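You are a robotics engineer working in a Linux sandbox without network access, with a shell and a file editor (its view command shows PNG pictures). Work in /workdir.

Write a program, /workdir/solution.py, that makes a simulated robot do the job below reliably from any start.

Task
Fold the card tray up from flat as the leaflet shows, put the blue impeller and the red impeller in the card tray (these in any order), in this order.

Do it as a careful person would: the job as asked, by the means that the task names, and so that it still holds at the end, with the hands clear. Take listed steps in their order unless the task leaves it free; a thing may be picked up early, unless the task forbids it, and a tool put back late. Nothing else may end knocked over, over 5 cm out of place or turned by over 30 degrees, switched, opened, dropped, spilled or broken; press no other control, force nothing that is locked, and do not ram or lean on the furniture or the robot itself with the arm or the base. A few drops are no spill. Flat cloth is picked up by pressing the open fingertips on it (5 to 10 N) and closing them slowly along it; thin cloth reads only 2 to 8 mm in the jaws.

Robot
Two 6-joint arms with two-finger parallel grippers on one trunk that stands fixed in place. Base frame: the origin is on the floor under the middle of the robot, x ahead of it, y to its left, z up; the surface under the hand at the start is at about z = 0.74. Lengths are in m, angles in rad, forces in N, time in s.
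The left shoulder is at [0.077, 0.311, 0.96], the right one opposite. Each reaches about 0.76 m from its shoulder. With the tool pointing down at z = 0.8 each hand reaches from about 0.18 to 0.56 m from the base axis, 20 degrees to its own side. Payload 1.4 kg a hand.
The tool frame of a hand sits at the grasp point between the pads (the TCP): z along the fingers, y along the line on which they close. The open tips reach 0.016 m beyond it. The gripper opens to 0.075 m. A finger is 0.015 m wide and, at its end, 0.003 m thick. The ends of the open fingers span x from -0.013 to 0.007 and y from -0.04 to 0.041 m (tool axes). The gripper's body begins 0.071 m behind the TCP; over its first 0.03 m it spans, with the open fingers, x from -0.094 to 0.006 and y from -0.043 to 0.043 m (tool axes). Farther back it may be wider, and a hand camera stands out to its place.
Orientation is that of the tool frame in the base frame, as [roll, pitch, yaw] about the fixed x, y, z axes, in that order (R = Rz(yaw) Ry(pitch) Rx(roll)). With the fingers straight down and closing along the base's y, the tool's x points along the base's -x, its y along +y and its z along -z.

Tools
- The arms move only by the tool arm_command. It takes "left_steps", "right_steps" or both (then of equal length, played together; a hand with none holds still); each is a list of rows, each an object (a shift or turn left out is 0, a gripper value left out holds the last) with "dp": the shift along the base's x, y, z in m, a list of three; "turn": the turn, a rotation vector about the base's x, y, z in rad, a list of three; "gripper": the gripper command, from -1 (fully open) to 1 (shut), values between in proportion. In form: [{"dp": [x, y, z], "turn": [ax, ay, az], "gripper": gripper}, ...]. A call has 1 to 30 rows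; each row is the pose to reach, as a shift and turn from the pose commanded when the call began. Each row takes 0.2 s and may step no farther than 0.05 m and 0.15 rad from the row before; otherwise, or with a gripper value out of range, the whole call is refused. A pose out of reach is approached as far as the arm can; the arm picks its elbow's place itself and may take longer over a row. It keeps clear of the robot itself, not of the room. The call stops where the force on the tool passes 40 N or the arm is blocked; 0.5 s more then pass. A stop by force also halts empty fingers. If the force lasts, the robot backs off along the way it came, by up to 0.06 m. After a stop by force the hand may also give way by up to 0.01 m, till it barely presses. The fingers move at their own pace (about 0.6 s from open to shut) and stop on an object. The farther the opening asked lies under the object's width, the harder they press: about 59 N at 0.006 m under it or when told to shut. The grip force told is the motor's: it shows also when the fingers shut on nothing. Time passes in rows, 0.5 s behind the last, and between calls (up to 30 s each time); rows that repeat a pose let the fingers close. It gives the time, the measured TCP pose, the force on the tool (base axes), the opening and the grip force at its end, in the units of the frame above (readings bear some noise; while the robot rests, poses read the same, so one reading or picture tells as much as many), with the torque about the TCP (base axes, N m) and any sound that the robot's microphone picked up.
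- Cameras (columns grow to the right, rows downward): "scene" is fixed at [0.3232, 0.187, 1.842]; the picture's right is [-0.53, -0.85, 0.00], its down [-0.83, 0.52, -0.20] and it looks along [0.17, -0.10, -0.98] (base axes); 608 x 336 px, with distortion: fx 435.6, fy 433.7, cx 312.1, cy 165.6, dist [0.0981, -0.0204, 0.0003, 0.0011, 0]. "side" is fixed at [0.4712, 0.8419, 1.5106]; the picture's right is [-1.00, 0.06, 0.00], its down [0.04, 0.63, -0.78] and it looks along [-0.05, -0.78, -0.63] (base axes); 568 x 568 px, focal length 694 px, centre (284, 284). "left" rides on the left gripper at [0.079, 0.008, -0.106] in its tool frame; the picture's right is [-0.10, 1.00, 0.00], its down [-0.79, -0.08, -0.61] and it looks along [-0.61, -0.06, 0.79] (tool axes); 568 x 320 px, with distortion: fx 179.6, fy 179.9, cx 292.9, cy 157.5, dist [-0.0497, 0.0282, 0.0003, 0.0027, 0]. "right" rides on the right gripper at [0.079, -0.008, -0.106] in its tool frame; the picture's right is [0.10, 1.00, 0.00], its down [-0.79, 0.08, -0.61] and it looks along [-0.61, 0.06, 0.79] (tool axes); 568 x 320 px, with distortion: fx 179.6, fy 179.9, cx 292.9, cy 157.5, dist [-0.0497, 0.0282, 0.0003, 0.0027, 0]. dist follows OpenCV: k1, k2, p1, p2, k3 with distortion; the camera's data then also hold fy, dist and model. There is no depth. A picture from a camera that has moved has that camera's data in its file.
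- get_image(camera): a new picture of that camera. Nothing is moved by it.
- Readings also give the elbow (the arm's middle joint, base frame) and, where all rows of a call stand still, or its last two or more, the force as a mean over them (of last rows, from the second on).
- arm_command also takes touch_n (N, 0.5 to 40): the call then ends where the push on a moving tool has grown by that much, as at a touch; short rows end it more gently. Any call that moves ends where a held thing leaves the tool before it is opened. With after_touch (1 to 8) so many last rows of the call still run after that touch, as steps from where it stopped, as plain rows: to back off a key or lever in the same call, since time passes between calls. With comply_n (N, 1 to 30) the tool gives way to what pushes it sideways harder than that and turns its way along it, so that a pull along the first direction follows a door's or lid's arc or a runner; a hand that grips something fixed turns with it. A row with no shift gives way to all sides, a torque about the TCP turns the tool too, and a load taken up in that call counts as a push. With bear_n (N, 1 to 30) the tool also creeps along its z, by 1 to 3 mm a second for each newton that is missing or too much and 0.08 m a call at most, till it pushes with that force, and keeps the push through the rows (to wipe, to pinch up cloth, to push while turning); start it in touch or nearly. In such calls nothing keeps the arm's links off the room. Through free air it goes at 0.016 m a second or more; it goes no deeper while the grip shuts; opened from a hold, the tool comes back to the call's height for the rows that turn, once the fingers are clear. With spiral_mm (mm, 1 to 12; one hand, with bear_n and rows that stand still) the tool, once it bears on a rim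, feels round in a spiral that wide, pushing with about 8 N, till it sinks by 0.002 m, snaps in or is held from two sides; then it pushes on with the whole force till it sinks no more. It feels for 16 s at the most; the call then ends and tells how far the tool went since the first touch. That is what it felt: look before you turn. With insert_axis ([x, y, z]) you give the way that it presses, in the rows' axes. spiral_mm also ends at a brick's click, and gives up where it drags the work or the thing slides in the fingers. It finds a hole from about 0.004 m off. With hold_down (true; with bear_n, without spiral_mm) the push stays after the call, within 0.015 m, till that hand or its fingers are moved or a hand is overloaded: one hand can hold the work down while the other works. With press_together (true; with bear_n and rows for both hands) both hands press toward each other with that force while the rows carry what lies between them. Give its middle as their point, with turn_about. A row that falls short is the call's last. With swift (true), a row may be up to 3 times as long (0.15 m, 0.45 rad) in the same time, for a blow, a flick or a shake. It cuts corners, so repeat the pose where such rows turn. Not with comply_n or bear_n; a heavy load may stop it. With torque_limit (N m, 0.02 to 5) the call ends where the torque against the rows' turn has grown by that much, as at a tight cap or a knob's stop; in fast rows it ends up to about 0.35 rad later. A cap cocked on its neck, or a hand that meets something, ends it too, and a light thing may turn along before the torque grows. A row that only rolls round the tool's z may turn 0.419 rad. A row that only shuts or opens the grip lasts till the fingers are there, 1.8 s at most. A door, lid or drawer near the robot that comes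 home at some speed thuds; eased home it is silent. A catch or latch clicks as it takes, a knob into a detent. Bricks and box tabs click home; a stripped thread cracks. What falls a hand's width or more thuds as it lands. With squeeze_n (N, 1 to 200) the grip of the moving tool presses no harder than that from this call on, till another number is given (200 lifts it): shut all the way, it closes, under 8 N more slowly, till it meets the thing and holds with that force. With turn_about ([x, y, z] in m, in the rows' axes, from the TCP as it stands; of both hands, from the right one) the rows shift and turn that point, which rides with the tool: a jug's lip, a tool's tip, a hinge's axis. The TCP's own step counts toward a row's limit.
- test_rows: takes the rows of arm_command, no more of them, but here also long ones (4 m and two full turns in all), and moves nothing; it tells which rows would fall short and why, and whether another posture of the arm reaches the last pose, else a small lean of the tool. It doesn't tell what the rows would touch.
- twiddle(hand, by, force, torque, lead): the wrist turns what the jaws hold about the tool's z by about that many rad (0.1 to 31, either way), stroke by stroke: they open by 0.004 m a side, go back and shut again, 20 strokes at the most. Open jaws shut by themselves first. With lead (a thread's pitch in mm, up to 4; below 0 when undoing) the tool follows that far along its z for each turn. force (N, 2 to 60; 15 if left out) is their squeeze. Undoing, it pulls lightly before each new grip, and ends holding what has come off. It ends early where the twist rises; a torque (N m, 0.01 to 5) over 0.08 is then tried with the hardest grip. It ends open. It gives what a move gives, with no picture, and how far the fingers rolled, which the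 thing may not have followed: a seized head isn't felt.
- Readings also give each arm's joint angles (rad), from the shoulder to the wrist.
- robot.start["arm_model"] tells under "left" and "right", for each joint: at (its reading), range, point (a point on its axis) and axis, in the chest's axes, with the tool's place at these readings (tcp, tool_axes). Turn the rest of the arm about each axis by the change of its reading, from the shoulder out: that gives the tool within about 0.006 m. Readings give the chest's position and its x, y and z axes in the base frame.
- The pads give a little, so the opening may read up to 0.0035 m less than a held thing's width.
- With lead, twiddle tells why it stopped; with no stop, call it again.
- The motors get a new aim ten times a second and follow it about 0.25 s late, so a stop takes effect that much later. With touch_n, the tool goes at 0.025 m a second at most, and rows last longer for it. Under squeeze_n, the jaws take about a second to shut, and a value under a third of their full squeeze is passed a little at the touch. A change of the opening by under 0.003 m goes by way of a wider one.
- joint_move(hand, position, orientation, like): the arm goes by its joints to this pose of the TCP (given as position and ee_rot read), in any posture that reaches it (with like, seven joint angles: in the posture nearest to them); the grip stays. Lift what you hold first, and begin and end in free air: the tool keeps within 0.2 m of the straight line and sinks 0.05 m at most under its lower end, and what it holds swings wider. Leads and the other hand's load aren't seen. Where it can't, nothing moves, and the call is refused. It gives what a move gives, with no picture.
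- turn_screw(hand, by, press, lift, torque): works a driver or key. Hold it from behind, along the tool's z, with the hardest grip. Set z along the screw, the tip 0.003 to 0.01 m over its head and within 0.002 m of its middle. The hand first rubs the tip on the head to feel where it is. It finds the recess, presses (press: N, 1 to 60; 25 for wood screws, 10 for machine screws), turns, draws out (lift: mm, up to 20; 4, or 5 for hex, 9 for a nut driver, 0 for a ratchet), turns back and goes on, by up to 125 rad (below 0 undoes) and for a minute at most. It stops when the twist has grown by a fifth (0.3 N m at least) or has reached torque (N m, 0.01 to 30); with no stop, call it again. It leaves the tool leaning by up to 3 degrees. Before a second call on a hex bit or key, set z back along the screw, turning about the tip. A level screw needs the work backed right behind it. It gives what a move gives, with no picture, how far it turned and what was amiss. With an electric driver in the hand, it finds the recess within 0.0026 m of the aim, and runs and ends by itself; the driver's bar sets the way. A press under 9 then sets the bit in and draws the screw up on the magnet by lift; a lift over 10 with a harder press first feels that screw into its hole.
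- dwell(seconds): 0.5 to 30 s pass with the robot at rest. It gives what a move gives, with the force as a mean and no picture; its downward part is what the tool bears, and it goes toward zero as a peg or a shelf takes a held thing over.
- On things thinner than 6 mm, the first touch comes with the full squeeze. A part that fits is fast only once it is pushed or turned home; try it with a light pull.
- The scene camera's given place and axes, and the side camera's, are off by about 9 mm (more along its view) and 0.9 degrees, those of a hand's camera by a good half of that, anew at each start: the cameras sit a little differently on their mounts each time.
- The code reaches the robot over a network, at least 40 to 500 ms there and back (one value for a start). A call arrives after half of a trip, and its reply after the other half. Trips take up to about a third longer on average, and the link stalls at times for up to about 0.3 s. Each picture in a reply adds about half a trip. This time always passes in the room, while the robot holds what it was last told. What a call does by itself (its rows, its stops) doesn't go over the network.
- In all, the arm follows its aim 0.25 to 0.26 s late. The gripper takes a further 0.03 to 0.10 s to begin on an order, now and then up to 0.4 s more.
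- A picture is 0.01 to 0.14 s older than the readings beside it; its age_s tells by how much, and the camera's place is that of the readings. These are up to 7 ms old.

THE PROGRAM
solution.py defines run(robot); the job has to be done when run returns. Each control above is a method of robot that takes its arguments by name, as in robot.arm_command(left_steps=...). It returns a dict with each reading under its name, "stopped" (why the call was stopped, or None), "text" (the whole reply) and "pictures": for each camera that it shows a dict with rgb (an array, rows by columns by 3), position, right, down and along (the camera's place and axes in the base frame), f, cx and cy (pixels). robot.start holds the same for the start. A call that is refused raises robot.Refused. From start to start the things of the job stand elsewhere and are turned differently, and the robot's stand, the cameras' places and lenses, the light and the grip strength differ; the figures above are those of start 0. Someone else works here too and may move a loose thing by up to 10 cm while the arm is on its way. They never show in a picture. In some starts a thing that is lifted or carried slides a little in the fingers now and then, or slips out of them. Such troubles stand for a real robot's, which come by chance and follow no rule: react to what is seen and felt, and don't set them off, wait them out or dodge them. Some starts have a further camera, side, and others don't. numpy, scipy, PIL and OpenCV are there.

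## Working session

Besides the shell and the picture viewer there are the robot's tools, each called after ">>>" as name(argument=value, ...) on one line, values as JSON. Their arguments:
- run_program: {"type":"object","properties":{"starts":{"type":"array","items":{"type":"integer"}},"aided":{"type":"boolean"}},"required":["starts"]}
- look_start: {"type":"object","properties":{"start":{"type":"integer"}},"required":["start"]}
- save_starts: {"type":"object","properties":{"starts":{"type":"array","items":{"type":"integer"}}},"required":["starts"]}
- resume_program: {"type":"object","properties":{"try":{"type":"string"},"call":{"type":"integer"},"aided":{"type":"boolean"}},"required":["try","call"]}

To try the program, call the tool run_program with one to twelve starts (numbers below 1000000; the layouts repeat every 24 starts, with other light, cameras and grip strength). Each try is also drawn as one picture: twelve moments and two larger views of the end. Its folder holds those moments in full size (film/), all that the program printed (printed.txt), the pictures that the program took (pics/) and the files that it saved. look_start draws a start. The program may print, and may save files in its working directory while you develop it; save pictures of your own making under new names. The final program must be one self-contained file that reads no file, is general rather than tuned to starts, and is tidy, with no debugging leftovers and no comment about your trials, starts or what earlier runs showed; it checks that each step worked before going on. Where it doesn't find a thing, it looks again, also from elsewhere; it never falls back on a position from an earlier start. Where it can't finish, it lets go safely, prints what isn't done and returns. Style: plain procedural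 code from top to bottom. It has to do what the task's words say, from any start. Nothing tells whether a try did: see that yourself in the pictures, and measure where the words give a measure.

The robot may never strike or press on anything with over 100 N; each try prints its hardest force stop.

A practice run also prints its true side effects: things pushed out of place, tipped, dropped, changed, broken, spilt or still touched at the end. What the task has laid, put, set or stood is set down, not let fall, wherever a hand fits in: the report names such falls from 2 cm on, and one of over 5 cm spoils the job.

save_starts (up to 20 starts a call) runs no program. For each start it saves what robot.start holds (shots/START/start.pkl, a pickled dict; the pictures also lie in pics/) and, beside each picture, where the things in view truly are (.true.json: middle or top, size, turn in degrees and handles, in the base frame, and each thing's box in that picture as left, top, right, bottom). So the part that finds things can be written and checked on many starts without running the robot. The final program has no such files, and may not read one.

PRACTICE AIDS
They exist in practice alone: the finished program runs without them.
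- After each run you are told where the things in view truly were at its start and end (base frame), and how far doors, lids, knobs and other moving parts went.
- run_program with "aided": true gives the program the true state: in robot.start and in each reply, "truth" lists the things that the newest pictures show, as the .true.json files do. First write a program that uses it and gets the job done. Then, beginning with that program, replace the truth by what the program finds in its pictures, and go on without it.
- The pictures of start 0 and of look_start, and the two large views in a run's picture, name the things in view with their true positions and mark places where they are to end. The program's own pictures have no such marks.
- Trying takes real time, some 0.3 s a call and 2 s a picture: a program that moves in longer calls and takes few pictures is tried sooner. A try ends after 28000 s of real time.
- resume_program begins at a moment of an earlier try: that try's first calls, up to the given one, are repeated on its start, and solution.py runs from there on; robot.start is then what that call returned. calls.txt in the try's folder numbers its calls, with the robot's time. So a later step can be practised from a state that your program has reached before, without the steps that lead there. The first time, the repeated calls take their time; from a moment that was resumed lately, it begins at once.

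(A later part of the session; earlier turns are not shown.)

```bash
cd /workdir && cat src/b_card.py
```

```text
# ---------------------------------------------------------------- the card and the cameras
# The sides of the tray are numbered 0 to 3; 0 and 2 are its ends. In the frame
# of a side, n points out of the tray and t along that side. The tray's state
# is one vector: x, y and yaw, then the angle of each crease.

WALL = {1: 3, 3: 4}
EAR = {(0, 1): 5, (0, -1): 6, (2, 1): 7, (2, -1): 8}  # by end, and by the sign of t
OUTER, TOP, INNER = {0: 9, 2: 10}, {0: 11, 2: 12}, {0: 13, 2: 14}
HALF_WIDTH, WALL_HEIGHT, EAR_CREASE = 61.5, 58.0, 94.9  # mm
OUTER_CREASE, TOP_CREASE, INNER_CREASE, FLAP_END = 98.2, 156.4, 163.1, 219.0


def side_axes(side):
    return rot(2, side * np.pi / 2)


def card_panels():
    """For each panel: its parent, a point and the axis of its crease, and its flat outline."""
    def panel(parent, side, outline):
        corners = np.c_[outline, np.zeros(len(outline))] @ side_axes(side).T / 1000
        return parent, corners[0], side_axes(side) @ [0, -1, 0], corners

    def strip(n0, t0, n1, t1):
        return [(n0, -t0), (n1, -t1), (n1, t1), (n0, t0)]

    panels = {2: panel(None, 0, strip(-OUTER_CREASE, HALF_WIDTH, OUTER_CREASE, HALF_WIDTH))}
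    for side, index in WALL.items():
        panels[index] = panel(2, side, strip(HALF_WIDTH, EAR_CREASE, HALF_WIDTH + WALL_HEIGHT, EAR_CREASE))
    ear = np.array([(EAR_CREASE, 63.5), (152.5, 64.5), (152.5, 101), (127.5, 115.2), (EAR_CREASE, 117.7)])
    for (end, sign), index in EAR.items():
        panels[index] = panel(WALL[(end + sign) % 4], end, (ear * [1, sign])[::sign])
    for end in (0, 2):
        panels[OUTER[end]] = panel(2, end, strip(OUTER_CREASE, 62.7, TOP_CREASE, 62.7))
        panels[TOP[end]] = panel(OUTER[end], end, strip(TOP_CREASE, 59.3, INNER_CREASE, 59.1))
        panels[INNER[end]] = panel(TOP[end], end, strip(INNER_CREASE, 59.1, FLAP_END, 55.7))
    return panels


def card_rim():
    """Points along the panels' edges: panel, flat place, outward normal, and whether it is a cut edge."""
    rim = []
    for index, (_, _, _, corners) in PANELS.items():
        for edge, (a, b) in enumerate(zip(corners, np.roll(corners, -1, 0))):
            count = int(np.linalg.norm(b - a) / 0.006)
            for point in np.linspace(a, b, count + 2)[1:-1]:
                tab = abs(point[0]) > 0.218 and 0.017 < abs(point[1]) < 0.047
                cut = index != 2 and edge < len(corners) - 1 and not (index in WALL.values() and edge != 1)
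                if not tab:
                    rim.append((index, point, unit(np.cross(b - a, UP)), cut))
    return [np.array(column) for column in zip(*rim)]


PANELS = card_panels()
RIM_PANEL, RIM_POINT, RIM_NORMAL, RIM_CUT = card_rim()


def panel_frames(tray):
    R, p = np.zeros((15, 3, 3)), np.zeros((15, 3))
    for index, (parent, point, axis, _) in PANELS.items():
        if parent is None:
            R[index], p[index] = rot(2, tray[2]), (tray[0], tray[1], TABLE + 0.0015)
        else:
            R[index] = R[parent] @ rot(int(abs(axis[1]) > 0.5), axis.sum() * tray[index])
            p[index] = p[parent] + (R[parent] - R[index]) @ point
    return R, p


def rim_points(tray, flat=RIM_POINT, panel=RIM_PANEL):
    R, p = panel_frames(tray)
    return apply(R[panel], flat) + p[panel]


def first_hit(tray, eye, points):
    """Where the rays from the eye first meet the card, as a share of the way to the points."""
    R, p = panel_frames(tray)
    first = np.full(len(points), np.inf)
    for index, (_, _, _, corners) in PANELS.items():
        start, way = (eye - p[index]) @ R[index], (points - eye) @ R[index]
        share = -start[2] / np.where(abs(way[:, 2]) < 1e-9, 1e-9, way[:, 2])
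        normals = unit(np.cross(np.roll(corners, -1, 0) - corners, UP))
        inside = ((start + way * share[:, None]) @ normals.T < (corners * normals).sum(1) + 0.0012).all(1)
        first = np.where(inside & (share > 0), np.minimum(first, share), first)
    return first


def project(view, points):
    local = (points - view['p']) @ view['R']
    depth = np.maximum(local[..., 2], 1e-3)
    x, y = local[..., 0] / depth, local[..., 1] / depth
    k1, k2, p1, p2, k3 = view['dist']
    r2 = np.minimum(x * x + y * y, 4)
    gain = 1 + r2 * (k1 + r2 * (k2 + r2 * k3))
    return np.stack([x * gain + 2 * p1 * x * y + p2 * (r2 + 2 * x * x),
                     y * gain + p1 * (r2 + 2 * y * y) + 2 * p2 * x * y], -1) * view['f'] + view['c']


def sample(image, pixels, outside=0.0):
    return map_coordinates(image, [pixels[..., 1], pixels[..., 0]], order=1, cval=outside)


def shifted(view, change):
    return {**view, 'p': view['p'] + change[:3], 'R': turn(change[3:6]) @ view['R']}


def camera_pose(hand, q, error):
    p, R = true_pose(hand, q, error)
    place, axes = S['mount'][hand]
    return p + R @ (place + error[9:12]), R @ turn(error[12:15]) @ axes


def picture_pose(picture):
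    axes = np.array([picture['right'], picture['down'], picture['along']]).T
    return np.array(picture['position'], float), Rotation.from_matrix(axes).as_matrix()


def paint_hull(mask, view, points, value=0):
    points = points[(points - view['p']) @ view['R'][:, 2] > 0.01]
    if len(points) > 2:
        cv2.fillConvexPoly(mask, cv2.convexHull(np.clip(project(view, points), -5000, 5000).astype(np.int32)), value)


def box_points(xs, ys, zs):
    return np.array(list(itertools.product(xs, ys, zs)), float)


def unhidden(view, camera):
    """Mask of the pixels that the robot does not cover."""
    mask = np.ones(view['rgb'].shape[:2], np.uint8)
    for hand in HANDS:
        p, R = true_pose(hand, S['now'][hand])
        y = finger_gap(hand) * 500
        for sign in (1, -1):
            finger = np.r_[box_points((-9, 8), (y - 2, y + 5), [18]), box_points((-60, 9), (y - 2, y + 25), [-55])]
            paint_hull(mask, view, p + finger * [1, sign, 1] @ R.T / 1000)
        paint_hull(mask, view, p + box_points((-97, 9), (-52, 52), (-55, -135)) @ R.T / 1000)
        if hand != camera:
            middles, radii = arm_balls(hand, S['now'][hand], 0)
            for middle, radius in zip(middles[8:], radii[8:]):
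                paint_hull(mask, view, middle + 1.25 * radius * unit(box_points(*[(-1, 0, 1)] * 3)))
    if camera not in HANDS:
        paint_hull(mask, view, box_points((-0.16, 0.16), (-0.41, 0.41), (0.76, 0.83)))
    return cv2.erode(mask, np.ones((7, 7), np.uint8), borderValue=0).astype(np.float32)


def make_view(camera, picture):
    """A picture with the camera's corrected pose and the colour planes used below."""
    p, R = picture_pose(picture)
    view = {'p': p, 'R': R, 'rgb': np.asarray(picture['rgb']), 'c': np.array([picture['cx'], picture['cy']]),
            'f': np.array([picture['f'], picture.get('fy', picture['f'])]), 'dist': picture.get('dist', [0] * 5)}
    if camera in HANDS:
        place, axes = S['mount'][camera]
        view['q'] = solve(camera, p - R @ axes.T @ place, R @ axes.T)[0]
        view['p'], view['R'] = camera_pose(camera, view['q'], S['error'][camera])
    else:
        view = shifted(view, S['error'][camera])
    view['log'] = np.log(cv2.GaussianBlur(view['rgb'].astype(np.float32), (0, 0), 0.6) + 6)
    view['tan'] = view['log'][..., 0] - view['log'][..., 2]
    view['free'] = unhidden(view, camera)
    return view


def contour(view, tray):
    """The card's visible edges: rim index, flat place, way outward, and whether the table lies behind."""
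    R, p = panel_frames(tray)
    R, p = R[RIM_PANEL], p[RIM_PANEL]
    normal, face = apply(R, RIM_NORMAL), R[:, :, 2]
    ray = apply(R, RIM_POINT) + p - view['p']
    out = unit(np.cross(np.cross(normal, face), ray))
    out *= np.sign((out * normal).sum(1))[:, None]
    flat = RIM_POINT + 0.0015 * np.sign((out * face).sum(1))[:, None] * UP
    points = apply(R, flat) + p
    far = np.linalg.norm(ray, axis=1)
    reach = np.maximum(0.005, 2.5 * far / view['f'][0])[:, None]
    behind = first_hit(tray, view['p'], points + out * reach)
    seen = (np.minimum(behind, first_hit(tray, view['p'], points + out * 0.002)) > 1 - 0.004 / far)
    seen &= ray @ view['R'][:, 2] > 0.03
    return np.flatnonzero(seen), flat[seen], out[seen], np.isinf(behind[seen])


def profiles(view, plane, points, out, offsets):
    """Values across the edges at these pixel offsets, with the edges' pixels and normals."""
    pixels = project(view, points)
    along = unit(project(view, points + 0.001 * unit(np.cross(out, points - view['p']))) - pixels)
    normal = along[:, ::-1] * [1, -1]
    normal *= np.sign(((project(view, points + 0.001 * out) - pixels) * normal).sum(1))[:, None]
    spots = pixels[:, None] + normal[:, None] * offsets[:, None]
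    values = sum(sample(plane, spots + step * along[:, None]) for step in (-1, 0, 1)) / 3
    return values, sample(view['free'], spots) > 0.99, pixels, normal


def search_tray(view, tray, xs, ys, yaws):
    """The pose on this grid at which the card's outline has most tan inside and least outside."""
    index, flat, out, bare = contour(view, tray)
    points = rim_points(tray, flat, RIM_PANEL[index])[bare][::3] - [tray[0], tray[1], 0]
    out = out[bare][::3] * 0.013
    tan = cv2.GaussianBlur(view['tan'], (0, 0), 0.004 * view['f'][0] / (view['p'][2] - TABLE))
    places = box_points(xs, ys, [0])
    best = (-np.inf, tray[:3])
    for yaw in yaws:
        spin = rot(2, yaw - tray[2]).T
        inner, outer = (project(view, places[:, None] + (points + sign * out) @ spin) for sign in (-1, 1))
        weight = sample(view['free'], inner) * sample(view['free'], outer)
        score = (np.clip(sample(tan, inner) - sample(tan, outer), -0.25, 0.25) * weight).mean(1)
        if score.max() > best[0]:
            best = (score.max(), np.r_[places[score.argmax(), :2], yaw])
    return np.r_[best[1], tray[3:]]


def match_edges(view, tray, width):
    """Look for the card's outline within so many pixels of where it is expected.

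    Gives the rim's flat places and panels, the pixels found and the edges' normals, and how many were expected."""
    index, flat, out, bare = contour(view, tray)
    flat, panel, out = flat[bare], RIM_PANEL[index][bare], out[bare]
    offsets = np.arange(-width - 2, width + 2.1, 0.5)
    tan, clear, pixels, normal = profiles(view, view['tan'], rim_points(tray, flat, panel), out, offsets)
    expected = clear[:, abs(offsets) <= 3].all(1)
    drop = (tan[:, :-4] - tan[:, 4:]) * (clear[:, :-4] & clear[:, 4:])
    offsets, rows = offsets[2:-2], np.arange(len(drop))
    peak = np.clip(np.argmax(drop * np.exp(-0.5 * (offsets / width)**2), 1), 1, len(offsets) - 2)
    a, b, c = drop[rows, peak - 1], drop[rows, peak], drop[rows, peak + 1]
    found = offsets[peak] + 0.25 * np.clip((a - c) / np.minimum(a - 2 * b + c, -1e-6), -2, 2)
    good = expected & (b > 0.07)
    return flat[good], panel[good], (pixels + normal * found[:, None])[good], normal[good], expected.sum()


def fit_outline(views, tray, spread, widths=(14, 10, 7, 5, 3, 3)):
    """Fit the tray's state and the cameras' pose, each within its spread, to the card's outline.

    Gives the state, the cameras' change, the information on that change, and
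    the share of the expected outline that was found."""
    def misfit(x):
        R, p = panel_frames(x[:15])
        return np.concatenate([((project(shifted(view, x[15:]), apply(R[panel], flat) + p[panel]) - target) * normal).sum(1)
                               for view, (flat, panel, target, normal, _) in zip(views, edges)])

    free = np.flatnonzero(spread > 0)
    start = np.r_[tray, np.zeros(6)]
    x = start.copy()
    for width in widths:
        edges = [match_edges(shifted(view, x[15:]), x[:15], width) for view in views]
        miss = misfit(x)
        if len(miss) < 20:
            return tray, np.zeros(6), np.zeros((6, 6)), 0.0
        J = np.stack([(misfit(x + 1e-5 * np.eye(21)[j]) - miss) / 1e-5 for j in free], 1)
        for _ in range(3):
            weight = 1 / (1 + (miss / max(0.6, width / 5))**2)
            information = J.T @ (J * weight[:, None])
            x[free] -= np.linalg.solve(information + np.diag(spread[free]**-2.0),
                                       J.T @ (weight * miss) + (x - start)[free] / spread[free]**2)
            miss = misfit(x)
    return x[:15], x[15:], information[-6:, -6:], (abs(miss) < 1.3).sum() / max(sum(edge[4] for edge in edges), 60)


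def scan_crease(view, tray, index, degrees):
    """The angle of one crease at which the cut edges beyond it show best in the picture."""
    moving = [index] + [child for child, panel in PANELS.items() if panel[0] == index]
    moving += [child for child, panel in PANELS.items() if panel[0] in moving[1:]]
    scores = []
    for angle in degrees:
        trial = tray.copy()
        trial[index] = np.radians(angle)
        rim, flat, out, bare = contour(view, trial)
        own = np.isin(RIM_PANEL[rim], moving) & RIM_CUT[rim]
        points = rim_points(trial, flat[own], RIM_PANEL[rim][own])
        offsets = np.arange(-2.0, 2.1)
        tan, clear, _, _ = profiles(view, view['tan'], points, out[own], offsets)
        light = profiles(view, view['log'][..., 1], points, out[own], offsets)[0]
        edge = np.where(bare[own], (tan[:, :3] - tan[:, 2:]).max(1), abs(light[:, :3] - light[:, 2:]).max(1))
        clear = clear.all(1)
        scores.append((np.clip(edge, 0, 0.2) - 0.06)[clear].sum() / (clear.sum() + 6))
    return np.radians(degrees[int(np.argmax(scores))]), max(scores)
```

```bash
cd /workdir && cat src/c_map.py src/d_motion.py
```

```text
# ---------------------------------------------------------------- the table and what stands on it

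CELL = 0.005
MAP_X, MAP_Y = np.arange(0.05, 1.05, CELL), np.arange(-0.75, 0.75, CELL)
MAP_POINTS = box_points(MAP_X, MAP_Y, [TABLE]).reshape(len(MAP_X), len(MAP_Y), 3)
LEAFLET_HALF_WIDTH, LEAFLET_DEPTH, LEAFLET_HEIGHT = 0.21, 0.193, 0.265
IMPELLER = ((0.0, 0.028), (0.008, 0.028), (0.027, 0.017), (0.028, 0.0055), (0.047, 0.0055))  # height, radius


def map_value(grid, points):
    i = np.clip(((points[..., 0] - MAP_X[0]) / CELL + 0.5).astype(int), 0, len(MAP_X) - 1)
    j = np.clip(((points[..., 1] - MAP_Y[0]) / CELL + 0.5).astype(int), 0, len(MAP_Y) - 1)
    return grid[i, j]


def depth_in(mask):
    return cv2.distanceTransform(mask.astype(np.uint8), cv2.DIST_L2, 5) * CELL


def table_colour(view, tray):
    """Logarithmic colour of the table around the card."""
    index, flat, out, bare = contour(view, tray)
    pixels = project(view, (rim_points(tray, flat, RIM_PANEL[index]) + 0.015 * out)[bare])
    pixels = pixels[sample(view['free'], pixels) > 0.99]
    return np.array([np.median(sample(view['log'][..., c], pixels)) for c in range(3)])


def find_leaflet(view, tray):
    """The middle of the leaflet's front foot and the way it faces: a bright, leaning sheet on the grey table."""
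    white = np.clip(view['log'].min(-1) - table_colour(view, tray).min(), 0, 0.3) * view['free']
    slope = np.array([-LEAFLET_DEPTH / 2, 0, LEAFLET_HEIGHT]) / np.hypot(LEAFLET_DEPTH / 2, LEAFLET_HEIGHT)
    ts, ups = np.linspace(-0.2, 0.2, 17)[:, None] * [0, 1, 0], np.linspace(0.015, 0.15, 6)[:, None] * slope
    edge = np.array([0, LEAFLET_HALF_WIDTH, 0])
    inner = np.r_[ts + 0.009 * slope, ups + 0.955 * edge, ups - 0.955 * edge]
    outer = np.r_[ts + [0.009, 0, 0], ups + 1.05 * edge, ups - 1.05 * edge]
    places = box_points(np.arange(0.35, 0.95, 0.008), np.arange(-0.5, 0.5, 0.008), [TABLE])
    best = (0, None)
    for yaw in np.radians(np.arange(100, 260, 3)):
        ahead = (tray[:2] - places[:, :2]) @ [np.cos(yaw), np.sin(yaw)]
        near = places[(ahead > 0.09) & (np.linalg.norm(places[:, :2] - tray[:2], axis=1) < 0.45)]
        pixels = [project(view, near[:, None] + points @ rot(2, yaw).T) for points in (inner, outer)]
        score = ((sample(white, pixels[0]) - sample(white, pixels[1])) * sample(view['free'], pixels[1])).mean(1)
        if len(near) and score.max() > best[0]:
            best = (score.max(), np.r_[near[score.argmax(), :2], yaw])
    return best[1] if best[0] > 0.04 else None


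def leaflet_distance(points):
    x, y, yaw = S['leaflet']
    local = (points - [x, y, TABLE]) @ rot(2, yaw)
    half = LEAFLET_DEPTH / 2
    slant = ((abs(local[..., 0] + half) - half) * LEAFLET_HEIGHT + local[..., 2] * half) / np.hypot(half, LEAFLET_HEIGHT)
    beyond = np.maximum(abs(local[..., 1]) - LEAFLET_HALF_WIDTH, local[..., 2] - LEAFLET_HEIGHT)
    return np.where((slant > 0) & (beyond > 0), np.hypot(slant, beyond), np.maximum(slant, beyond))


def colour_mask(view, colour):
    red, green, blue = np.moveaxis(view['log'], -1, 0)
    if colour == 'red':
        return (red - green > 0.55) & (red - green > 2.2 * (green - blue))
    return (blue - red > 0.3) & (blue - green > 0.12)


def impeller_mask(view, place):
    mask = np.zeros(view['rgb'].shape[:2], np.uint8)
    circle = rot(2, np.linspace(0, 2 * np.pi, 25))[:, :, 0]
    rings = [project(view, place + height * UP + radius * circle) for height, radius in IMPELLER]
    for pair in zip(rings, rings[1:]):
        corners = np.clip(np.concatenate(pair), -2000, 2000)
        cv2.fillConvexPoly(mask, cv2.convexHull(np.round(corners * 16).astype(np.int32)), 1, shift=4)
    return mask > 0


def find_impeller(view, colour, near, within):
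    """Where the impeller of that colour stands near a place, and how well its outline fits; None if unseen."""
    count, labels, stats, middles = cv2.connectedComponentsWithStats(colour_mask(view, colour).astype(np.uint8))
    free, best = view['free'] > 0.5, None
    for label in range(1, count):
        if stats[label, cv2.CC_STAT_AREA] < 30:
            continue
        ray = view['R'] @ np.r_[(middles[label] - view['c']) / view['f'], 1]
        place = view['p'] + ray * (TABLE + 0.015 - view['p'][2]) / min(ray[2], -0.05) - 0.015 * UP
        if np.linalg.norm(place[:2] - near[:2]) > within + 0.05:
            continue
        blob, match = (labels == label) & free, 0
        for _ in range(5):
            model = impeller_mask(view, place) & free
            if min(model.sum(), blob.sum()) < 20:
                break
            match = (model & blob).sum() / (model | blob).sum() * min(1, 1.6 * model.sum() / impeller_mask(view, place).sum())
            slope = (project(view, place + 0.001 * np.eye(3)[:2]) - project(view, place)).T / 0.001
            miss = (np.argwhere(blob).mean(0) - np.argwhere(model).mean(0))[::-1]
            place = place + np.r_[np.linalg.lstsq(slope, miss, rcond=None)[0], 0]
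        if match > 0.4 and np.linalg.norm(place[:2] - near[:2]) < within and (best is None or match > best[1]):
            best = (place, match)
    return best


def map_table(view, tray):
    """Chart how far each spot lies inside the table's edge, and how far from things that stand on the table."""
    pixels = project(view, MAP_POINTS)
    colour = np.stack([sample(view['log'][..., c], pixels) for c in range(3)], -1) - table_colour(view, tray)
    free, sheet = view['free'].copy(), box_points((0.015, -LEAFLET_DEPTH), (-0.225, 0.225), [0])
    sheet = np.r_[sheet, box_points([-LEAFLET_DEPTH / 2], (-0.235, 0.235), [LEAFLET_HEIGHT + 0.015])]
    paint_hull(free, view, sheet @ rot(2, S['leaflet'][2]).T + [*S['leaflet'][:2], TABLE])
    seen = sample(free, pixels) > 0.99
    card = np.isfinite(first_hit(tray, view['p'], MAP_POINTS.reshape(-1, 3))).reshape(seen.shape)
    contrast = np.median((colour[..., 0] - colour[..., 2])[card & seen])
    grey = seen & (np.ptp(colour, axis=-1) < 0.4 * contrast) & (colour[..., 1] > -0.55) & (colour[..., 1] < 0.3)
    _, labels = cv2.connectedComponents(cv2.morphologyEx(grey.astype(np.uint8), cv2.MORPH_OPEN, np.ones((5, 5))))
    around = labels[(depth_in(~card) < 0.04) & (labels > 0)]
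    top = np.isin(labels, np.flatnonzero(np.bincount(around) > 0.1 * len(around)))
    top &= np.linalg.norm(MAP_POINTS[..., :2] - tray[:2], axis=-1) < 0.6
    table = np.zeros(seen.shape, np.uint8)
    cv2.fillConvexPoly(table, cv2.convexHull(np.argwhere(top)[:, ::-1].astype(np.int32)), 1)
    S['inside'] = depth_in(table) - depth_in(1 - table)
    clutter = seen & ~grey & (S['inside'] > 0.015) & (depth_in(~card) > 0.012)
    for name in COLOURS:
        if name in S['impeller']:
            shadow = cv2.dilate(impeller_mask(view, S['impeller'][name]).astype(np.float32), np.ones((13, 13)))
            clutter &= sample(shadow, pixels) == 0
    S['clutter'] = depth_in(1 - cv2.morphologyEx(clutter.astype(np.uint8), cv2.MORPH_OPEN, np.ones((3, 3))))


# ---------------------------------------------------------------- moving

OPEN = 75.0  # mm


def pad(finger=0, gap=0):
    """The tip of one finger (1 or -1, along the tool's y), or the middle between both, in mm."""
    return np.array([-1, finger * gap / 2, 16])


def key(point, R, gap, tip=pad(), force=(0, 0, 0), rows=1):
    """A way point: the tip is at the point (mm) and pushes with the force, the fingers are told to go to the gap."""
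    return {'p': np.array(point) / 1000, 'R': R, 'gap': gap / 1000, 'tip': tip / 1000,
            'force': np.array(force, float), 'rows': rows}


def placed(frame, keys):
    """Way points given in a frame on the table (x, y, yaw), in the base frame."""
    R = rot(2, frame[2])
    return [{**k, 'p': R @ k['p'] + [frame[0], frame[1], TABLE], 'R': R @ k['R'], 'force': R @ k['force']} for k in keys]


def tool_place(k):
    return k['p'] - k['R'] @ k['tip']


def note(reply):
    S['reply'] = reply
    S['now'] = {hand: solve(hand, *read_pose(hand, reply))[0] for hand in HANDS}


def finger_gap(hand):
    return S['reply'][hand + '_finger_gap']


def start_afresh(hand):
    """Take the measured pose as the one that the hand aims at."""
    S['aim'][hand] = S['now'][hand]
    S['lead'][hand], S['strain'][hand], S['force'][hand] = np.zeros(6), np.zeros(6), np.zeros(3)


def send(hand, joints, gaps, **options):
    """Play rows of joint angles and finger gaps; rows that would step too far are split."""
    rows = list(zip(joints, gaps))
    while rows:
        p0, R0 = before = links(hand, S['sent'][hand])[6]
        steps, last = [], S['sent'][hand]
        while len(steps) < min(30, len(rows)):
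            q, gap = rows[len(steps)]
            p, R = links(hand, q)[6]
            if np.linalg.norm(p - before[0]) > 0.047 or np.linalg.norm(turn_between(before[1], R)) > 0.142:
                rows.insert(len(steps), ((last + q) / 2, gap))
                continue
            steps.append({'dp': (p - p0).tolist(), 'turn': turn_between(R0, R).tolist(),
                          'gripper': float(np.clip(1 - 2000 * gap / OPEN, -1, 1))})
            before, last = (p, R), q
        note(S['robot'].arm_command(**{hand + '_steps': steps}, **options))
        stop, other = S['reply']['stopped'], OTHER[hand]
        S['sent'][hand], S['gap'][hand] = last, rows[len(steps) - 1][1]
        S['clicks'] += sum(line.count('click') for line in S['reply']['text'].split('\n') if line.startswith('heard'))
        if stop:
            kept, S['sent'], S['adrift'] = S['sent'][other], dict(S['now']), set(HANDS)
            if 'held thing' not in stop or f'{hand} hand' not in stop:
                raise Trouble(stop)
            if S['force'][other].any():
                send(other, [kept], [S['gap'][other]])
            rows = rows[int(re.search(r'row (\d+)', stop).group(1)) - 1:]
        elif 'out of reach' in S['reply']['text']:
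            S['adrift'].add(hand)
            raise Trouble(f'the {hand} hand fell short')
        else:
            rows = rows[len(steps):]


def anchor(hand):
    """Rows count from the last command, which is not known exactly after a stop: give that command outright."""
    if hand in S['adrift']:
        p, R = links(hand, S['sent'][hand])[6]
        note(S['robot'].joint_move(hand=hand, position=p.tolist(), orientation=Rotation.from_matrix(R).as_euler('xyz').tolist(),
                                   like=S['reply'][hand + '_joint angles']))
        S['adrift'].remove(hand)


def with_lead(hand, joints):
    """Add to each row the lead that overcomes the joints' friction."""
    led = []
    for q in joints:
        S['lead'][hand] = np.clip(S['lead'][hand] + np.clip(4 * (q - S['aim'][hand]), -0.014, 0.014), -STICTION, STICTION)
        S['aim'][hand] = q
        led.append(q + S['lead'][hand])
    return np.array(led)


def play(hand, keys, step=0.014, **options):
    """Go through way points on straight lines. The arm is soft, so it pushes by being sent that much farther."""
    p, R = true_pose(hand, S['aim'][hand])
    strain, force = S['strain'][hand], S['force'][hand]
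    joints, strains, gaps = [], [], []
    for k in keys:
        k = {**k, 'p': k['p'] + S['height error'][hand] * UP}
        start, spin = p + R @ k['tip'], turn_between(R, k['R'])
        count = max(k['rows'], np.linalg.norm(k['p'] - start) / step, np.linalg.norm(spin) / (0.09 if step < 0.02 else 0.13),
                    np.linalg.norm(k['force'] - force) / 7)
        share = np.linspace(0, 1, int(np.ceil(count)) + 1)[1:, None]
        turned = turn(share * spin) @ R
        joints += list(true_joints(hand, start + share * (k['p'] - start) - turned @ k['tip'], turned))
        end = jacobian(hand, joints[-1], k['tip']).T @ k['force'] * (1 / STIFFNESS + SAG)
        strains += list(strain + share * (end - strain))
        gaps += [k['gap']] * len(share)
        p, R, strain, force = tool_place(k), k['R'], end, k['force']
    S['strain'][hand], S['force'][hand] = strain, force
    send(hand, with_lead(hand, joints) + strains, gaps, **options)


def wait(seconds):
    note(S['robot'].dwell(seconds=seconds))


def tool_now(hand):
    """The tool's true pose, allowing for the bending under its load."""
    torque = STIFFNESS * (S['sent'][hand] - S['lead'][hand] - S['now'][hand])
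    return true_pose(hand, S['now'][hand] - SAG * torque)


def free_room(hand, p, R, gap):
    """How far tool poses keep from the arm's limits, the robot's body and the things that must stay (m)."""
    q, spare = solve(hand, p - S['error'][hand][6:9], R)
    q = q - S['error'][hand][:6]
    room = np.minimum(spare - 0.008, 0.15 * (np.minimum(q - LOW, HIGH - q).min(-1) - 0.08))
    middles, radii = hand_balls(p, R, gap)
    x, y, z = np.moveaxis(middles, -1, 0)
    clear = np.minimum(np.maximum(x - 0.185, z - 0.853), np.hypot(x - 0.06, abs(y) - 0.3) - 0.108)
    clear = np.minimum(clear, leaflet_distance(middles) - 0.015)
    clear = np.minimum(clear, np.maximum(map_value(S['clutter'], middles) - 0.01, z - TABLE - 0.07))
    return np.minimum(room, (clear - radii).min(-1))


def flight_room(hand, joints):
    """Like free_room, for poses in the air: above the tray and away from the other arm too."""
    p, R = true_pose(hand, joints)
    middles, radii = hand_balls(p, R, OPEN / 1000)
    arm, thickness = arm_balls(OTHER[hand], S['now'][OTHER[hand]], finger_gap(OTHER[hand]))
    apart = (np.linalg.norm(middles[..., None, :] - arm, axis=-1) - thickness).min(-1) - 0.015
    above = middles[..., 2] - max(rim_points(S['tray'])[:, 2].max(), TABLE + 0.058) - 0.012
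    return np.minimum(free_room(hand, p, R, OPEN / 1000), (np.minimum(apart, above) - radii).min(-1))


def flight(hand, stations):
    """Rows that lead through these joint angles at a brisk pace."""
    rows = [stations[0]]
    for a, b in zip(stations, stations[1:]):
        p, R = links(hand, np.linspace(a, b, 9))[6]
        count = 8 * max(np.linalg.norm(np.diff(p, axis=0), axis=1).max() / 0.042,
                        np.linalg.norm(turn_between(R[:-1], R[1:]), axis=1).max() / 0.128)
        rows += list(np.linspace(a, b, int(count) + 2)[1:])
    return np.array(rows)


def raised(hand, q, height, inward):
    """Joint angles with the tool that much higher, and nearer to the shoulder."""
    p, R = links(hand, q)[6]
    return np.clip(solve(hand, p + height * UP + inward * unit((SHOULDER[hand] - p) * [1, 1, 0]), R)[0], LOW + 0.1, HIGH - 0.1)


def fly(hand, p, R, gap):
    """Take the hand through free air to a tool pose, by the first of several routes that is clear."""
    start, goal = S['aim'][hand], true_joints(hand, p, R)
    routes = [[]] + [[raised(hand, start, *way), raised(hand, goal, *way)]
                     for way in ((0.04, 0), (0.09, 0), (0.04, 0.05), (0.09, 0.1), (0.16, 0.05))]
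    routes.append([raised(hand, start, 0.08, 0.03), solve(hand, *park_pose(hand))[0], raised(hand, goal, 0.08, 0.03)])
    best = (-np.inf, None)
    for route in routes:
        rows = flight(hand, [start] + route + [goal])
        room = flight_room(hand, rows)
        slack = room.min() - min(0, room[0], room[-1])
        if slack > best[0]:
            best = (slack, rows[1:])
        if slack > -0.002:
            break
    if best[0] < -0.012:
        raise Trouble(f'no clear way for the {hand} hand')
    S['strain'][hand], S['force'][hand] = np.zeros(6), np.zeros(3)
    send(hand, with_lead(hand, best[1]), [gap] * len(best[1]), squeeze_n=200)
    anchor(hand)


def park_pose(hand):
    side = np.sign(SHOULDER[hand][1])
    return np.array([0.22, side * 0.47, 1.0]), facing(side * 15, 5)


def park(hand):
    p, R = park_pose(hand)
    if np.linalg.norm(true_pose(hand, S['now'][hand])[0] - p) > 0.04:
        fly(hand, p, R, OPEN / 1000)
```

```bash
cd /workdir && cat src/e_look.py src/f_paths.py
```

```text
# ---------------------------------------------------------------- looking

FINGER_TIPS = np.array([[0.0057, 0.0397, 0.016], [0.0057, -0.0397, 0.016]])


def look(camera):
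    return make_view(camera, S['robot'].get_image(camera=camera)['pictures'][camera])


def spread_of(place=0.0, yaw=0.0, creases=0.0, camera=(0.0, 0.0)):
    return np.r_[place, place, yaw, np.zeros(12) + creases, [camera[0]] * 3, [camera[1]] * 3]


def find_blank(view):
    """The flat card anywhere in reach, with its end 0 toward the left; None if it does not show."""
    tray = search_tray(view, np.zeros(15), np.arange(0.24, 0.72, 0.015), np.arange(-0.36, 0.36, 0.015),
                       np.radians(np.arange(0, 180, 6)))
    tray, _, _, quality = fit_outline([view], tray, spread_of(0.03, 0.2, camera=(0.004, 0.001)), (8, 6, 4, 3, 3))
    return tray if quality > 0.55 else None


def viewing_place(hand, target, R, distance):
    """Where the tool has to be for the hand's camera to see the target well."""
    return target - apply(R, S['mount'][hand][0] + distance * np.array([-sind(24), 0, cosd(24)]))


def viewpoints(hand, target, count):
    """Tool poses from which the hand sees the target, as unlike each other as can be, in a short round."""
    heading = np.degrees(np.arctan2(*(target - SHOULDER[hand])[1::-1]))
    yaw, pitch, roll = box_points((-75, -40, 0, 40, 75), (-12, 8, 28), (-28, 0, 28)).T
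    R = facing(heading + yaw, pitch, roll)
    p = viewing_place(hand, target, R, 0.29)
    q = solve(hand, p, R)[0]
    good = np.flatnonzero((flight_room(hand, q) > 0.008) & (free_room(hand, p, R, 0.075) > 0.008))
    if not len(good):
        return []
    apart = np.linalg.norm((q[:, None] - q) * [1, 1, 1, 1, 1, 0.6], axis=-1)
    chosen = [min(good, key=lambda i: abs(yaw[i]) + abs(pitch[i] - 10) + abs(roll[i]))]
    while len(chosen) < min(count, len(good)):
        chosen.append(good[apart[good][:, chosen].min(1).argmax()])
    order = min(itertools.permutations(chosen[1:]), key=lambda rest: apart[[chosen[0], *rest[:-1]], rest].sum() if rest else 0)
    return [(p[i], R[i]) for i in [chosen[0], *order]]


def sight_blank(hand, view):
    """The camera's pose as the flat card shows it, relative to the card; None if the card does not show well."""
    tray, steps = S['tray'], np.arange(-0.06, 0.061, 0.008)
    seen = search_tray(view, tray, tray[0] + steps, tray[1] + steps, tray[2] + np.radians(np.arange(-9, 10, 3)))
    seen, change, information, quality = fit_outline([view], seen, spread_of(camera=(0.012, 0.05)), (16, 12, 9, 6, 4, 3, 3))
    if quality < 0.6:
        return None
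    camera, back = shifted(view, change), rot(2, -seen[2])
    doubt = np.linalg.inv(information + np.eye(6)) * 0.3 + np.diag([0.0005**2] * 3 + [0.002**2] * 3)
    return {'hand': hand, 'q': view['q'], 'p': back @ (camera['p'] - [seen[0], seen[1], 0]), 'R': back @ camera['R'],
            'weight': np.linalg.cholesky(np.linalg.inv(doubt)).T}


def tips_in_picture(hand, view, error):
    place, axes = S['mount'][hand]
    return project({**view, 'p': place + error[9:12], 'R': turn(error[12:15]) @ axes}, FINGER_TIPS)


def sight_fingers(hand, views):
    """The pixels of the two open fingertips: the ends of what is dark in every picture."""
    light = np.max([view['rgb'].mean(-1) for view in views], 0).astype(np.float32)
    pixels = []
    for expected in tips_in_picture(hand, views[0], S['error'][hand]):
        spots = expected + box_points(np.arange(-16, 16, 0.25), np.arange(-16, 16, 0.25), [0])[:, :2]
        values = sample(light, spots)
        dark, bright = np.percentile(values, (3, 60))
        spots = spots[values < (dark + bright) / 2]
        if dark > 0.6 * bright:
            return None
        pixels.append(spots[np.argsort(spots[:, 1], kind='stable')[:160]].mean(0))
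    return views[0], np.array(pixels)


def fit_arms(sights, fingers, guess):
    """Find the arms' errors and the card's pose that explain all sights."""
    def unpack(x):
        return dict(zip(HANDS, x[:32].reshape(2, 16) * ARM_ERROR)), guess + x[32:] * [0.015, 0.015, 0.03]

    def misfit(x):
        errors, (u, v, yaw) = unpack(x)
        parts = [x]
        for hand in {sight['hand'] for sight in sights}:
            q, p, R, weight = (np.array([s[name] for s in sights if s['hand'] == hand]) for name in ('q', 'p', 'R', 'weight'))
            camera = camera_pose(hand, q, errors[hand])
            miss = np.c_[camera[0] - p @ rot(2, yaw).T - [u, v, 0], turn_between(rot(2, yaw) @ R, camera[1])]
            parts.append(apply(weight, miss).ravel())
            if fingers.get(hand):
                view, pixels = fingers[hand]
                parts.append((tips_in_picture(hand, view, errors[hand]) - pixels).ravel() / 0.5)
        return np.concatenate(parts)

    errors, S['tray'][:3] = unpack(least_squares(misfit, np.zeros(35), loss='soft_l1', f_scale=2, max_nfev=8).x)
    S['error'].update(errors)


def survey(view):
    """Chart the table, the leaflet and the impellers from a picture of the scene camera."""
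    leaflet = find_leaflet(view, S['tray'])
    if leaflet is not None:
        S['leaflet'] = leaflet
    for colour in COLOURS:
        found = find_impeller(view, colour, S['tray'], 0.65)
        if found:
            S['impeller'][colour] = found[0]
    map_table(view, S['tray'])


def calibrate():
    """Learn the errors of both arms and of the fixed cameras by looking at the flat card from many sides."""
    for hand in HANDS:
        park(hand)
    after = None
    for _ in range(4):
        view = look('scene')
        before = find_blank(view)
        if before is None:
            wait(1)
            continue
        S['tray'] = before.copy()
        survey(view)
        sights, fingers = [], {}
        for hand in HANDS:
            views = []
            for p, R in viewpoints(hand, np.r_[S['tray'][:2], TABLE], 6):
                fly(hand, p, R, OPEN / 1000)
                views.append(look(hand))
                sights += filter(None, [sight_blank(hand, views[-1])])
                if len(views) == 1:
                    fit_arms(sights, fingers, before[:3])
            fingers[hand] = views and sight_fingers(hand, views)
            park(hand)
        view = look('scene')
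        after = fit_outline([view], before, spread_of(0.03, 0.2, camera=(0.004, 0.001)), (6, 4, 3, 3))
        still = after[3] > 0.55 and abs(rim_points(after[0]) - rim_points(before)).max() < 0.005
        if still and all(sum(sight['hand'] == hand for sight in sights) >= 3 for hand in HANDS):
            fit_arms(sights, fingers, before[:3])
            for camera in S['fixed']:
                align_camera(camera, view if camera == 'scene' else look(camera))
            survey(shifted(view, S['error']['scene']))
            return
    raise Trouble('the flat card could not be measured')


def align_camera(camera, view):
    """Correct a fixed camera's pose so that it sees the card where the hands see it."""
    tray, steps = S['tray'], np.arange(-0.05, 0.051, 0.006)
    seen = search_tray(view, tray, tray[0] + steps, tray[1] + steps, tray[2] + np.radians([-3, 0, 3]))
    first = np.r_[tray[:2] - seen[:2], np.zeros(4)]
    _, change, _, quality = fit_outline([shifted(view, first)], tray, spread_of(camera=(0.012, 0.016)), (8, 6, 4, 3, 3))
    if quality > 0.5:
        S['error'][camera] = first + change
    elif camera != 'scene':
        S['fixed'] = ['scene']


def locate(hand=None, changed=()):
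    """Measure the tray and the impellers anew; changed names creases with the angles that they may have taken."""
    views = [look(camera) for camera in ([hand] if hand else []) + S['fixed']]
    S['tray'] = track_tray(views, changed)
    if hand:
        near, _, _, quality = fit_outline(views[:1], S['tray'], spread_of(0.002, 0.012), (4, 3, 3))
        if quality > 0.4:
            S['tray'] = near
    for colour in COLOURS:
        found = find_impeller(views[1 if hand else 0], colour, S['impeller'].get(colour, S['tray']), 0.65)
        if found and found[1] > 0.6:
            S['impeller'][colour] = found[0]


def track_tray(views, changed):
    tray, _, _, quality = fit_outline(views, S['tray'], spread_of(0.015, 0.08, 0.1))
    return tray


# ---------------------------------------------------------------- hand paths
# Way points in the frame of one side of the tray: (n, t, height) in mm, angles in degrees.
# A stance tells which hand works on which side, heading along t (face 1), against it (-1) or
# toward the tray's middle (0), with its fingertips pitched so far ahead, and where along the side.

Stance = collections.namedtuple('Stance', 'hand side face pitch t')
GRIP_DEPTH, HELD_ANGLE = 26, 88


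def along(stance, roll=0):
    """The hand rolled toward the tray's middle. The finger numbered like the face is the inner one."""
    return rot(1, -np.radians(roll)) @ facing(90 * stance.face, stance.pitch)


def inward(pitch, lean=0):
    return rot(0, -np.radians(lean)) @ facing(180, pitch)


def hover(stance, n, gap=OPEN, height=110):
    return key((n, stance.t if stance.face else 0, height), along(stance) if stance.face else inward(stance.pitch), gap)


def prise_path(stance, angle, span=None):
    """One finger pins the card just inside a crease, the other nips the panel's edge, and the hand rolls to lift it.

    Gives the way points for pressing, nipping, rolling and leaving; span is the gap measured at the nip."""
    crease, length, inset = (HALF_WIDTH, WALL_HEIGHT, 7) if stance.side in WALL else (INNER_CREASE, FLAP_END - INNER_CREASE, 9)
    face, down = stance.face, (0, 0, -20)
    span = span or length * cosd(angle) + 1.5 * sind(angle) + inset
    wide = min(OPEN, span + 8)
    roll, share = (-3, 0.25) if angle < 8 else (-1.5, 0)

    def pin(height, roll, apart, gap, force=(0, 0, 0), share=0, rows=1):
        R = along(stance, roll)
        point = [crease - inset, stance.t, height] - R[:, 1] * face * apart * share
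        return key(point, R, gap, pad(face, apart * (1 - 2 * share)), force, rows)

    press = [pin(length * sind(angle) + 16, roll, wide, wide), pin(9, roll, wide, wide), pin(2, roll, wide, wide, rows=2),
             pin(3, roll, wide, wide, down, share, 3)]
    nip = [pin(3, roll, span, span - 15, down, share, 3)]
    rolls = np.r_[np.linspace(roll, 33, 9)[1:], [33] * 4]
    lift = [pin(3, r, span - inset * r / 150, span - 15, down) for r in rolls]
    leave = [pin(5, 20, OPEN, OPEN, rows=2), pin(28, 0, OPEN, OPEN)]
    return press, nip, lift, leave


def pinch_path(stance, angle):
    """Straddle a sloping wall and close on it. Gives those two paths and the depth of the grip."""
    face, lean = stance.face, 25 if angle < 27 else np.clip(75 - angle, -15, 12)
    R = along(stance, -lean)
    up, out = np.array([sind(lean), 0, cosd(lean)]), np.array([cosd(lean), 0, -sind(lean)])
    depth = min(GRIP_DEPTH, (WALL_HEIGHT * sind(angle) - 6.5) / cosd(lean))

    def needed(a):
        return (depth * max(sind(90 - lean - a), 0) + 3) / cosd(90 - lean - a)

    def outer(a, apart, gap, away=0, above=0, force=(0, 0, 0), rows=1):
        edge = np.array([HALF_WIDTH + WALL_HEIGHT * cosd(a) + 1.5 * sind(a), stance.t, 1.5 + WALL_HEIGHT * sind(a) - 1.5 * cosd(a)])
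        return key(edge + away * out + above * up, R, gap, pad(-face, apart) + depth * up @ R, force, rows)

    wide = min(72, needed(angle) + 26)
    straddle = [outer(angle, wide, wide, 9, depth + 15), outer(angle, wide, wide, 9), outer(angle, wide, wide, -2, rows=2)]
    close = [outer(angle, needed(angle) + 4, needed(angle) + 4, -2, rows=2)]
    close += [outer(a, needed(a), needed(a) - 3, force=(0, 0, -5)) for a in np.linspace(angle, 90 - lean, 7)[1:]]
    return straddle, close + [outer(90 - lean, 3, 0, force=(0, 0, -5), rows=2)], depth


def wall_key(stance, angle, depth=GRIP_DEPTH, gap=0, press=0, above=0, rows=1):
    """A wall held between the fingers at this angle; the tip is on its crease."""
    tip = pad() - (WALL_HEIGHT - depth) * along(stance)[2]
    return key((HALF_WIDTH, stance.t, 1.5 + above), along(stance, angle - 90), gap, tip, (0, 0, -press), rows)


def clamp_key(stance, n, angle=HELD_ANGLE, gap=0, press=0, above=0, rows=1):
    """A side wall held from the end of the tray, so far from its middle; the stance's t tells which wall."""
    sign, up = np.sign(stance.t), WALL_HEIGHT - GRIP_DEPTH + above
    point = (n, sign * (HALF_WIDTH + up * cosd(angle)), 1.5 + up * sind(angle))
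    return key(point, inward(stance.pitch, sign * (90 - angle)), gap, force=(0, 0, -press), rows=rows)


def ear_path(stance, wall, ear):
    """Push an ear in with the shut fingers, open them round its wall, and squeeze the ear toward that wall.

    Places are along the wall from the ear's crease, inward from the wall, and up the wall."""
    sign = np.sign(stance.t)
    axes = np.array([[1, 0, 0], [0, -sign * sind(wall), cosd(wall)], [0, sign * cosd(wall), sind(wall)]]).T

    def at(place, lean, gap, force=(0, 0), rows=1):
        return key([EAR_CREASE, sign * HALF_WIDTH, 1.5] + axes @ place, inward(stance.pitch, sign * (lean + 90 - wall)),
                   gap, pad(sign, gap), axes[:, :2] @ force, rows)

    behind = -27 + 48 * sind(min(ear, 0))
    push = [at((44, behind, 80), 12, 0), at((44, behind, 15), 12, 0), at((46, -7, 15), 20, 0, (0, 0.4)),
            at((46, 4, 15), 20, 0, (0, 0.6)), at((42, 18, 16), 16, 0, (-0.3, 0.6))]
    push += [at((34, 28, 22), 0, gap, (-0.5, 0.4)) for gap in range(0, 65, 8)]
    squeeze = [at((24, 35, 22), 0, 64, (-0.7, 0.3)), at((10, 39, 22), 0, 64, (-0.8, 0)), at((-8, 40, 22), 0, 62, (-0.8, -0.3)),
               at((-18, 38, 22), 0, 50, (-0.8, -0.5), 2), at((-32, 30, 22), 0, 31.5, (-0.6, 0), 3),
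               at((-44, 22.5, 22), 0, 24, (-0.5, 0), 2), at((-44, 22.5, 22), 0, 24, (-0.5, 0), 7)]
    leave = [at((-30, 38, 22), 0, 39.5, rows=2), at((-15, 47, 22), 0, 47, (0, 0.5), 2), at((-8, 54, 22), 0, 53, (0, 1), 2),
             at((-8, 68, 22), 0, 67, (0, 1), 2), at((-8, 66, 22), 0, OPEN, rows=2), at((-8, 66, 80), 0, OPEN)]
    return push, squeeze, leave


def flap_key(stance, n, height, finger, force=(0, 0), roll=-25, gap=50, rows=1):
    return key((n, stance.t, height), along(stance, roll), gap, pad(finger * stance.face, gap), (force[0], 0, force[1]), rows)


def scoop_path(stance, n, height):
    """The outer finger slides under the end flap's raised edge, which is at that place, and swings the flap up."""
    low = max(6, height / 2)
    keys = [flap_key(stance, n + 16, height + 28, -1), flap_key(stance, n + 15, low + 5, -1),
            flap_key(stance, n + 12, low, -1, rows=2), flap_key(stance, n - 10, low, -1, rows=2)]
    first = np.degrees(np.arctan2(low, n - 10 - OUTER_CREASE))
    for angle, radius in ((8, 108), (15, 106), (25, 103), (40, 98), (55, 95), (70, 94)):
        if angle > first + 2:
            force = (-1.2 * sind(angle) - 0.3, 1.2 * cosd(angle))
            keys.append(flap_key(stance, OUTER_CREASE + radius * cosd(angle), 1.5 + radius * sind(angle), -1, force))
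    return keys + [flap_key(stance, 98, 95, -1, (-2, 0), rows=4), flap_key(stance, 150, 100, -1, (-0.5, 0)),
                   flap_key(stance, 190, 112, -1)]


def roll_path(stance):
    """The inner finger pushes the flap up, over the ears and down inside; then both press it to the outer wall."""
    up = [flap_key(stance, 200, 112, 1), flap_key(stance, 197, 72, 1), flap_key(stance, 170, 74, 1, (-0.8, 0)),
          flap_key(stance, 135, 86, 1, (-1.6, 0.4)), flap_key(stance, 100, 93, 1, (-2, 0))]
    over = [flap_key(stance, 78, 87, 1, (-3, -1.2)), flap_key(stance, 63, 71, 1, (-1.2, -2.8)),
            flap_key(stance, 58, 52, 1, (-1.2, -2), -14, rows=3), flap_key(stance, 60, 37, 1, (-2, -1.8), -9, 43, 3),
            flap_key(stance, 67, 28, 1, (-3, -2), -6, 33, 3)]
    pinch = [flap_key(stance, 77, 24, 1, (-1, 0), -3, 21, 3), {**flap_key(stance, 89.5, 22, 1, roll=0, gap=9, rows=5), 'gap': 0}]
    leave = [flap_key(stance, 79, 22, 1, roll=0, gap=30, rows=3), flap_key(stance, 79, 85, 1, roll=0, gap=30)]
    return up, over, pinch, leave


def seat_path(stance, press):
    """Press on the rolled end with the shut fingers, so that its tabs go into their slots."""
    def at(height, force=0, rows=1):
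        return key((94, stance.t, height), inward(stance.pitch), 0, force=(0, 0, -force), rows=rows)
    return [at(92), at(72), at(62, rows=3), at(62, press / 2, 3), at(62, press, 3), at(62, press, 2)], [at(64, rows=2), at(92)]


def stem_key(heading, pitch, height=0, gap=0, rows=1):
    """An impeller held by its stem, in a frame at its foot, so far above the table."""
    return key((0, 0, 38 + pitch / 30 + height), facing(heading, pitch), gap, pad() - [0, 0, 6], rows=rows)
```

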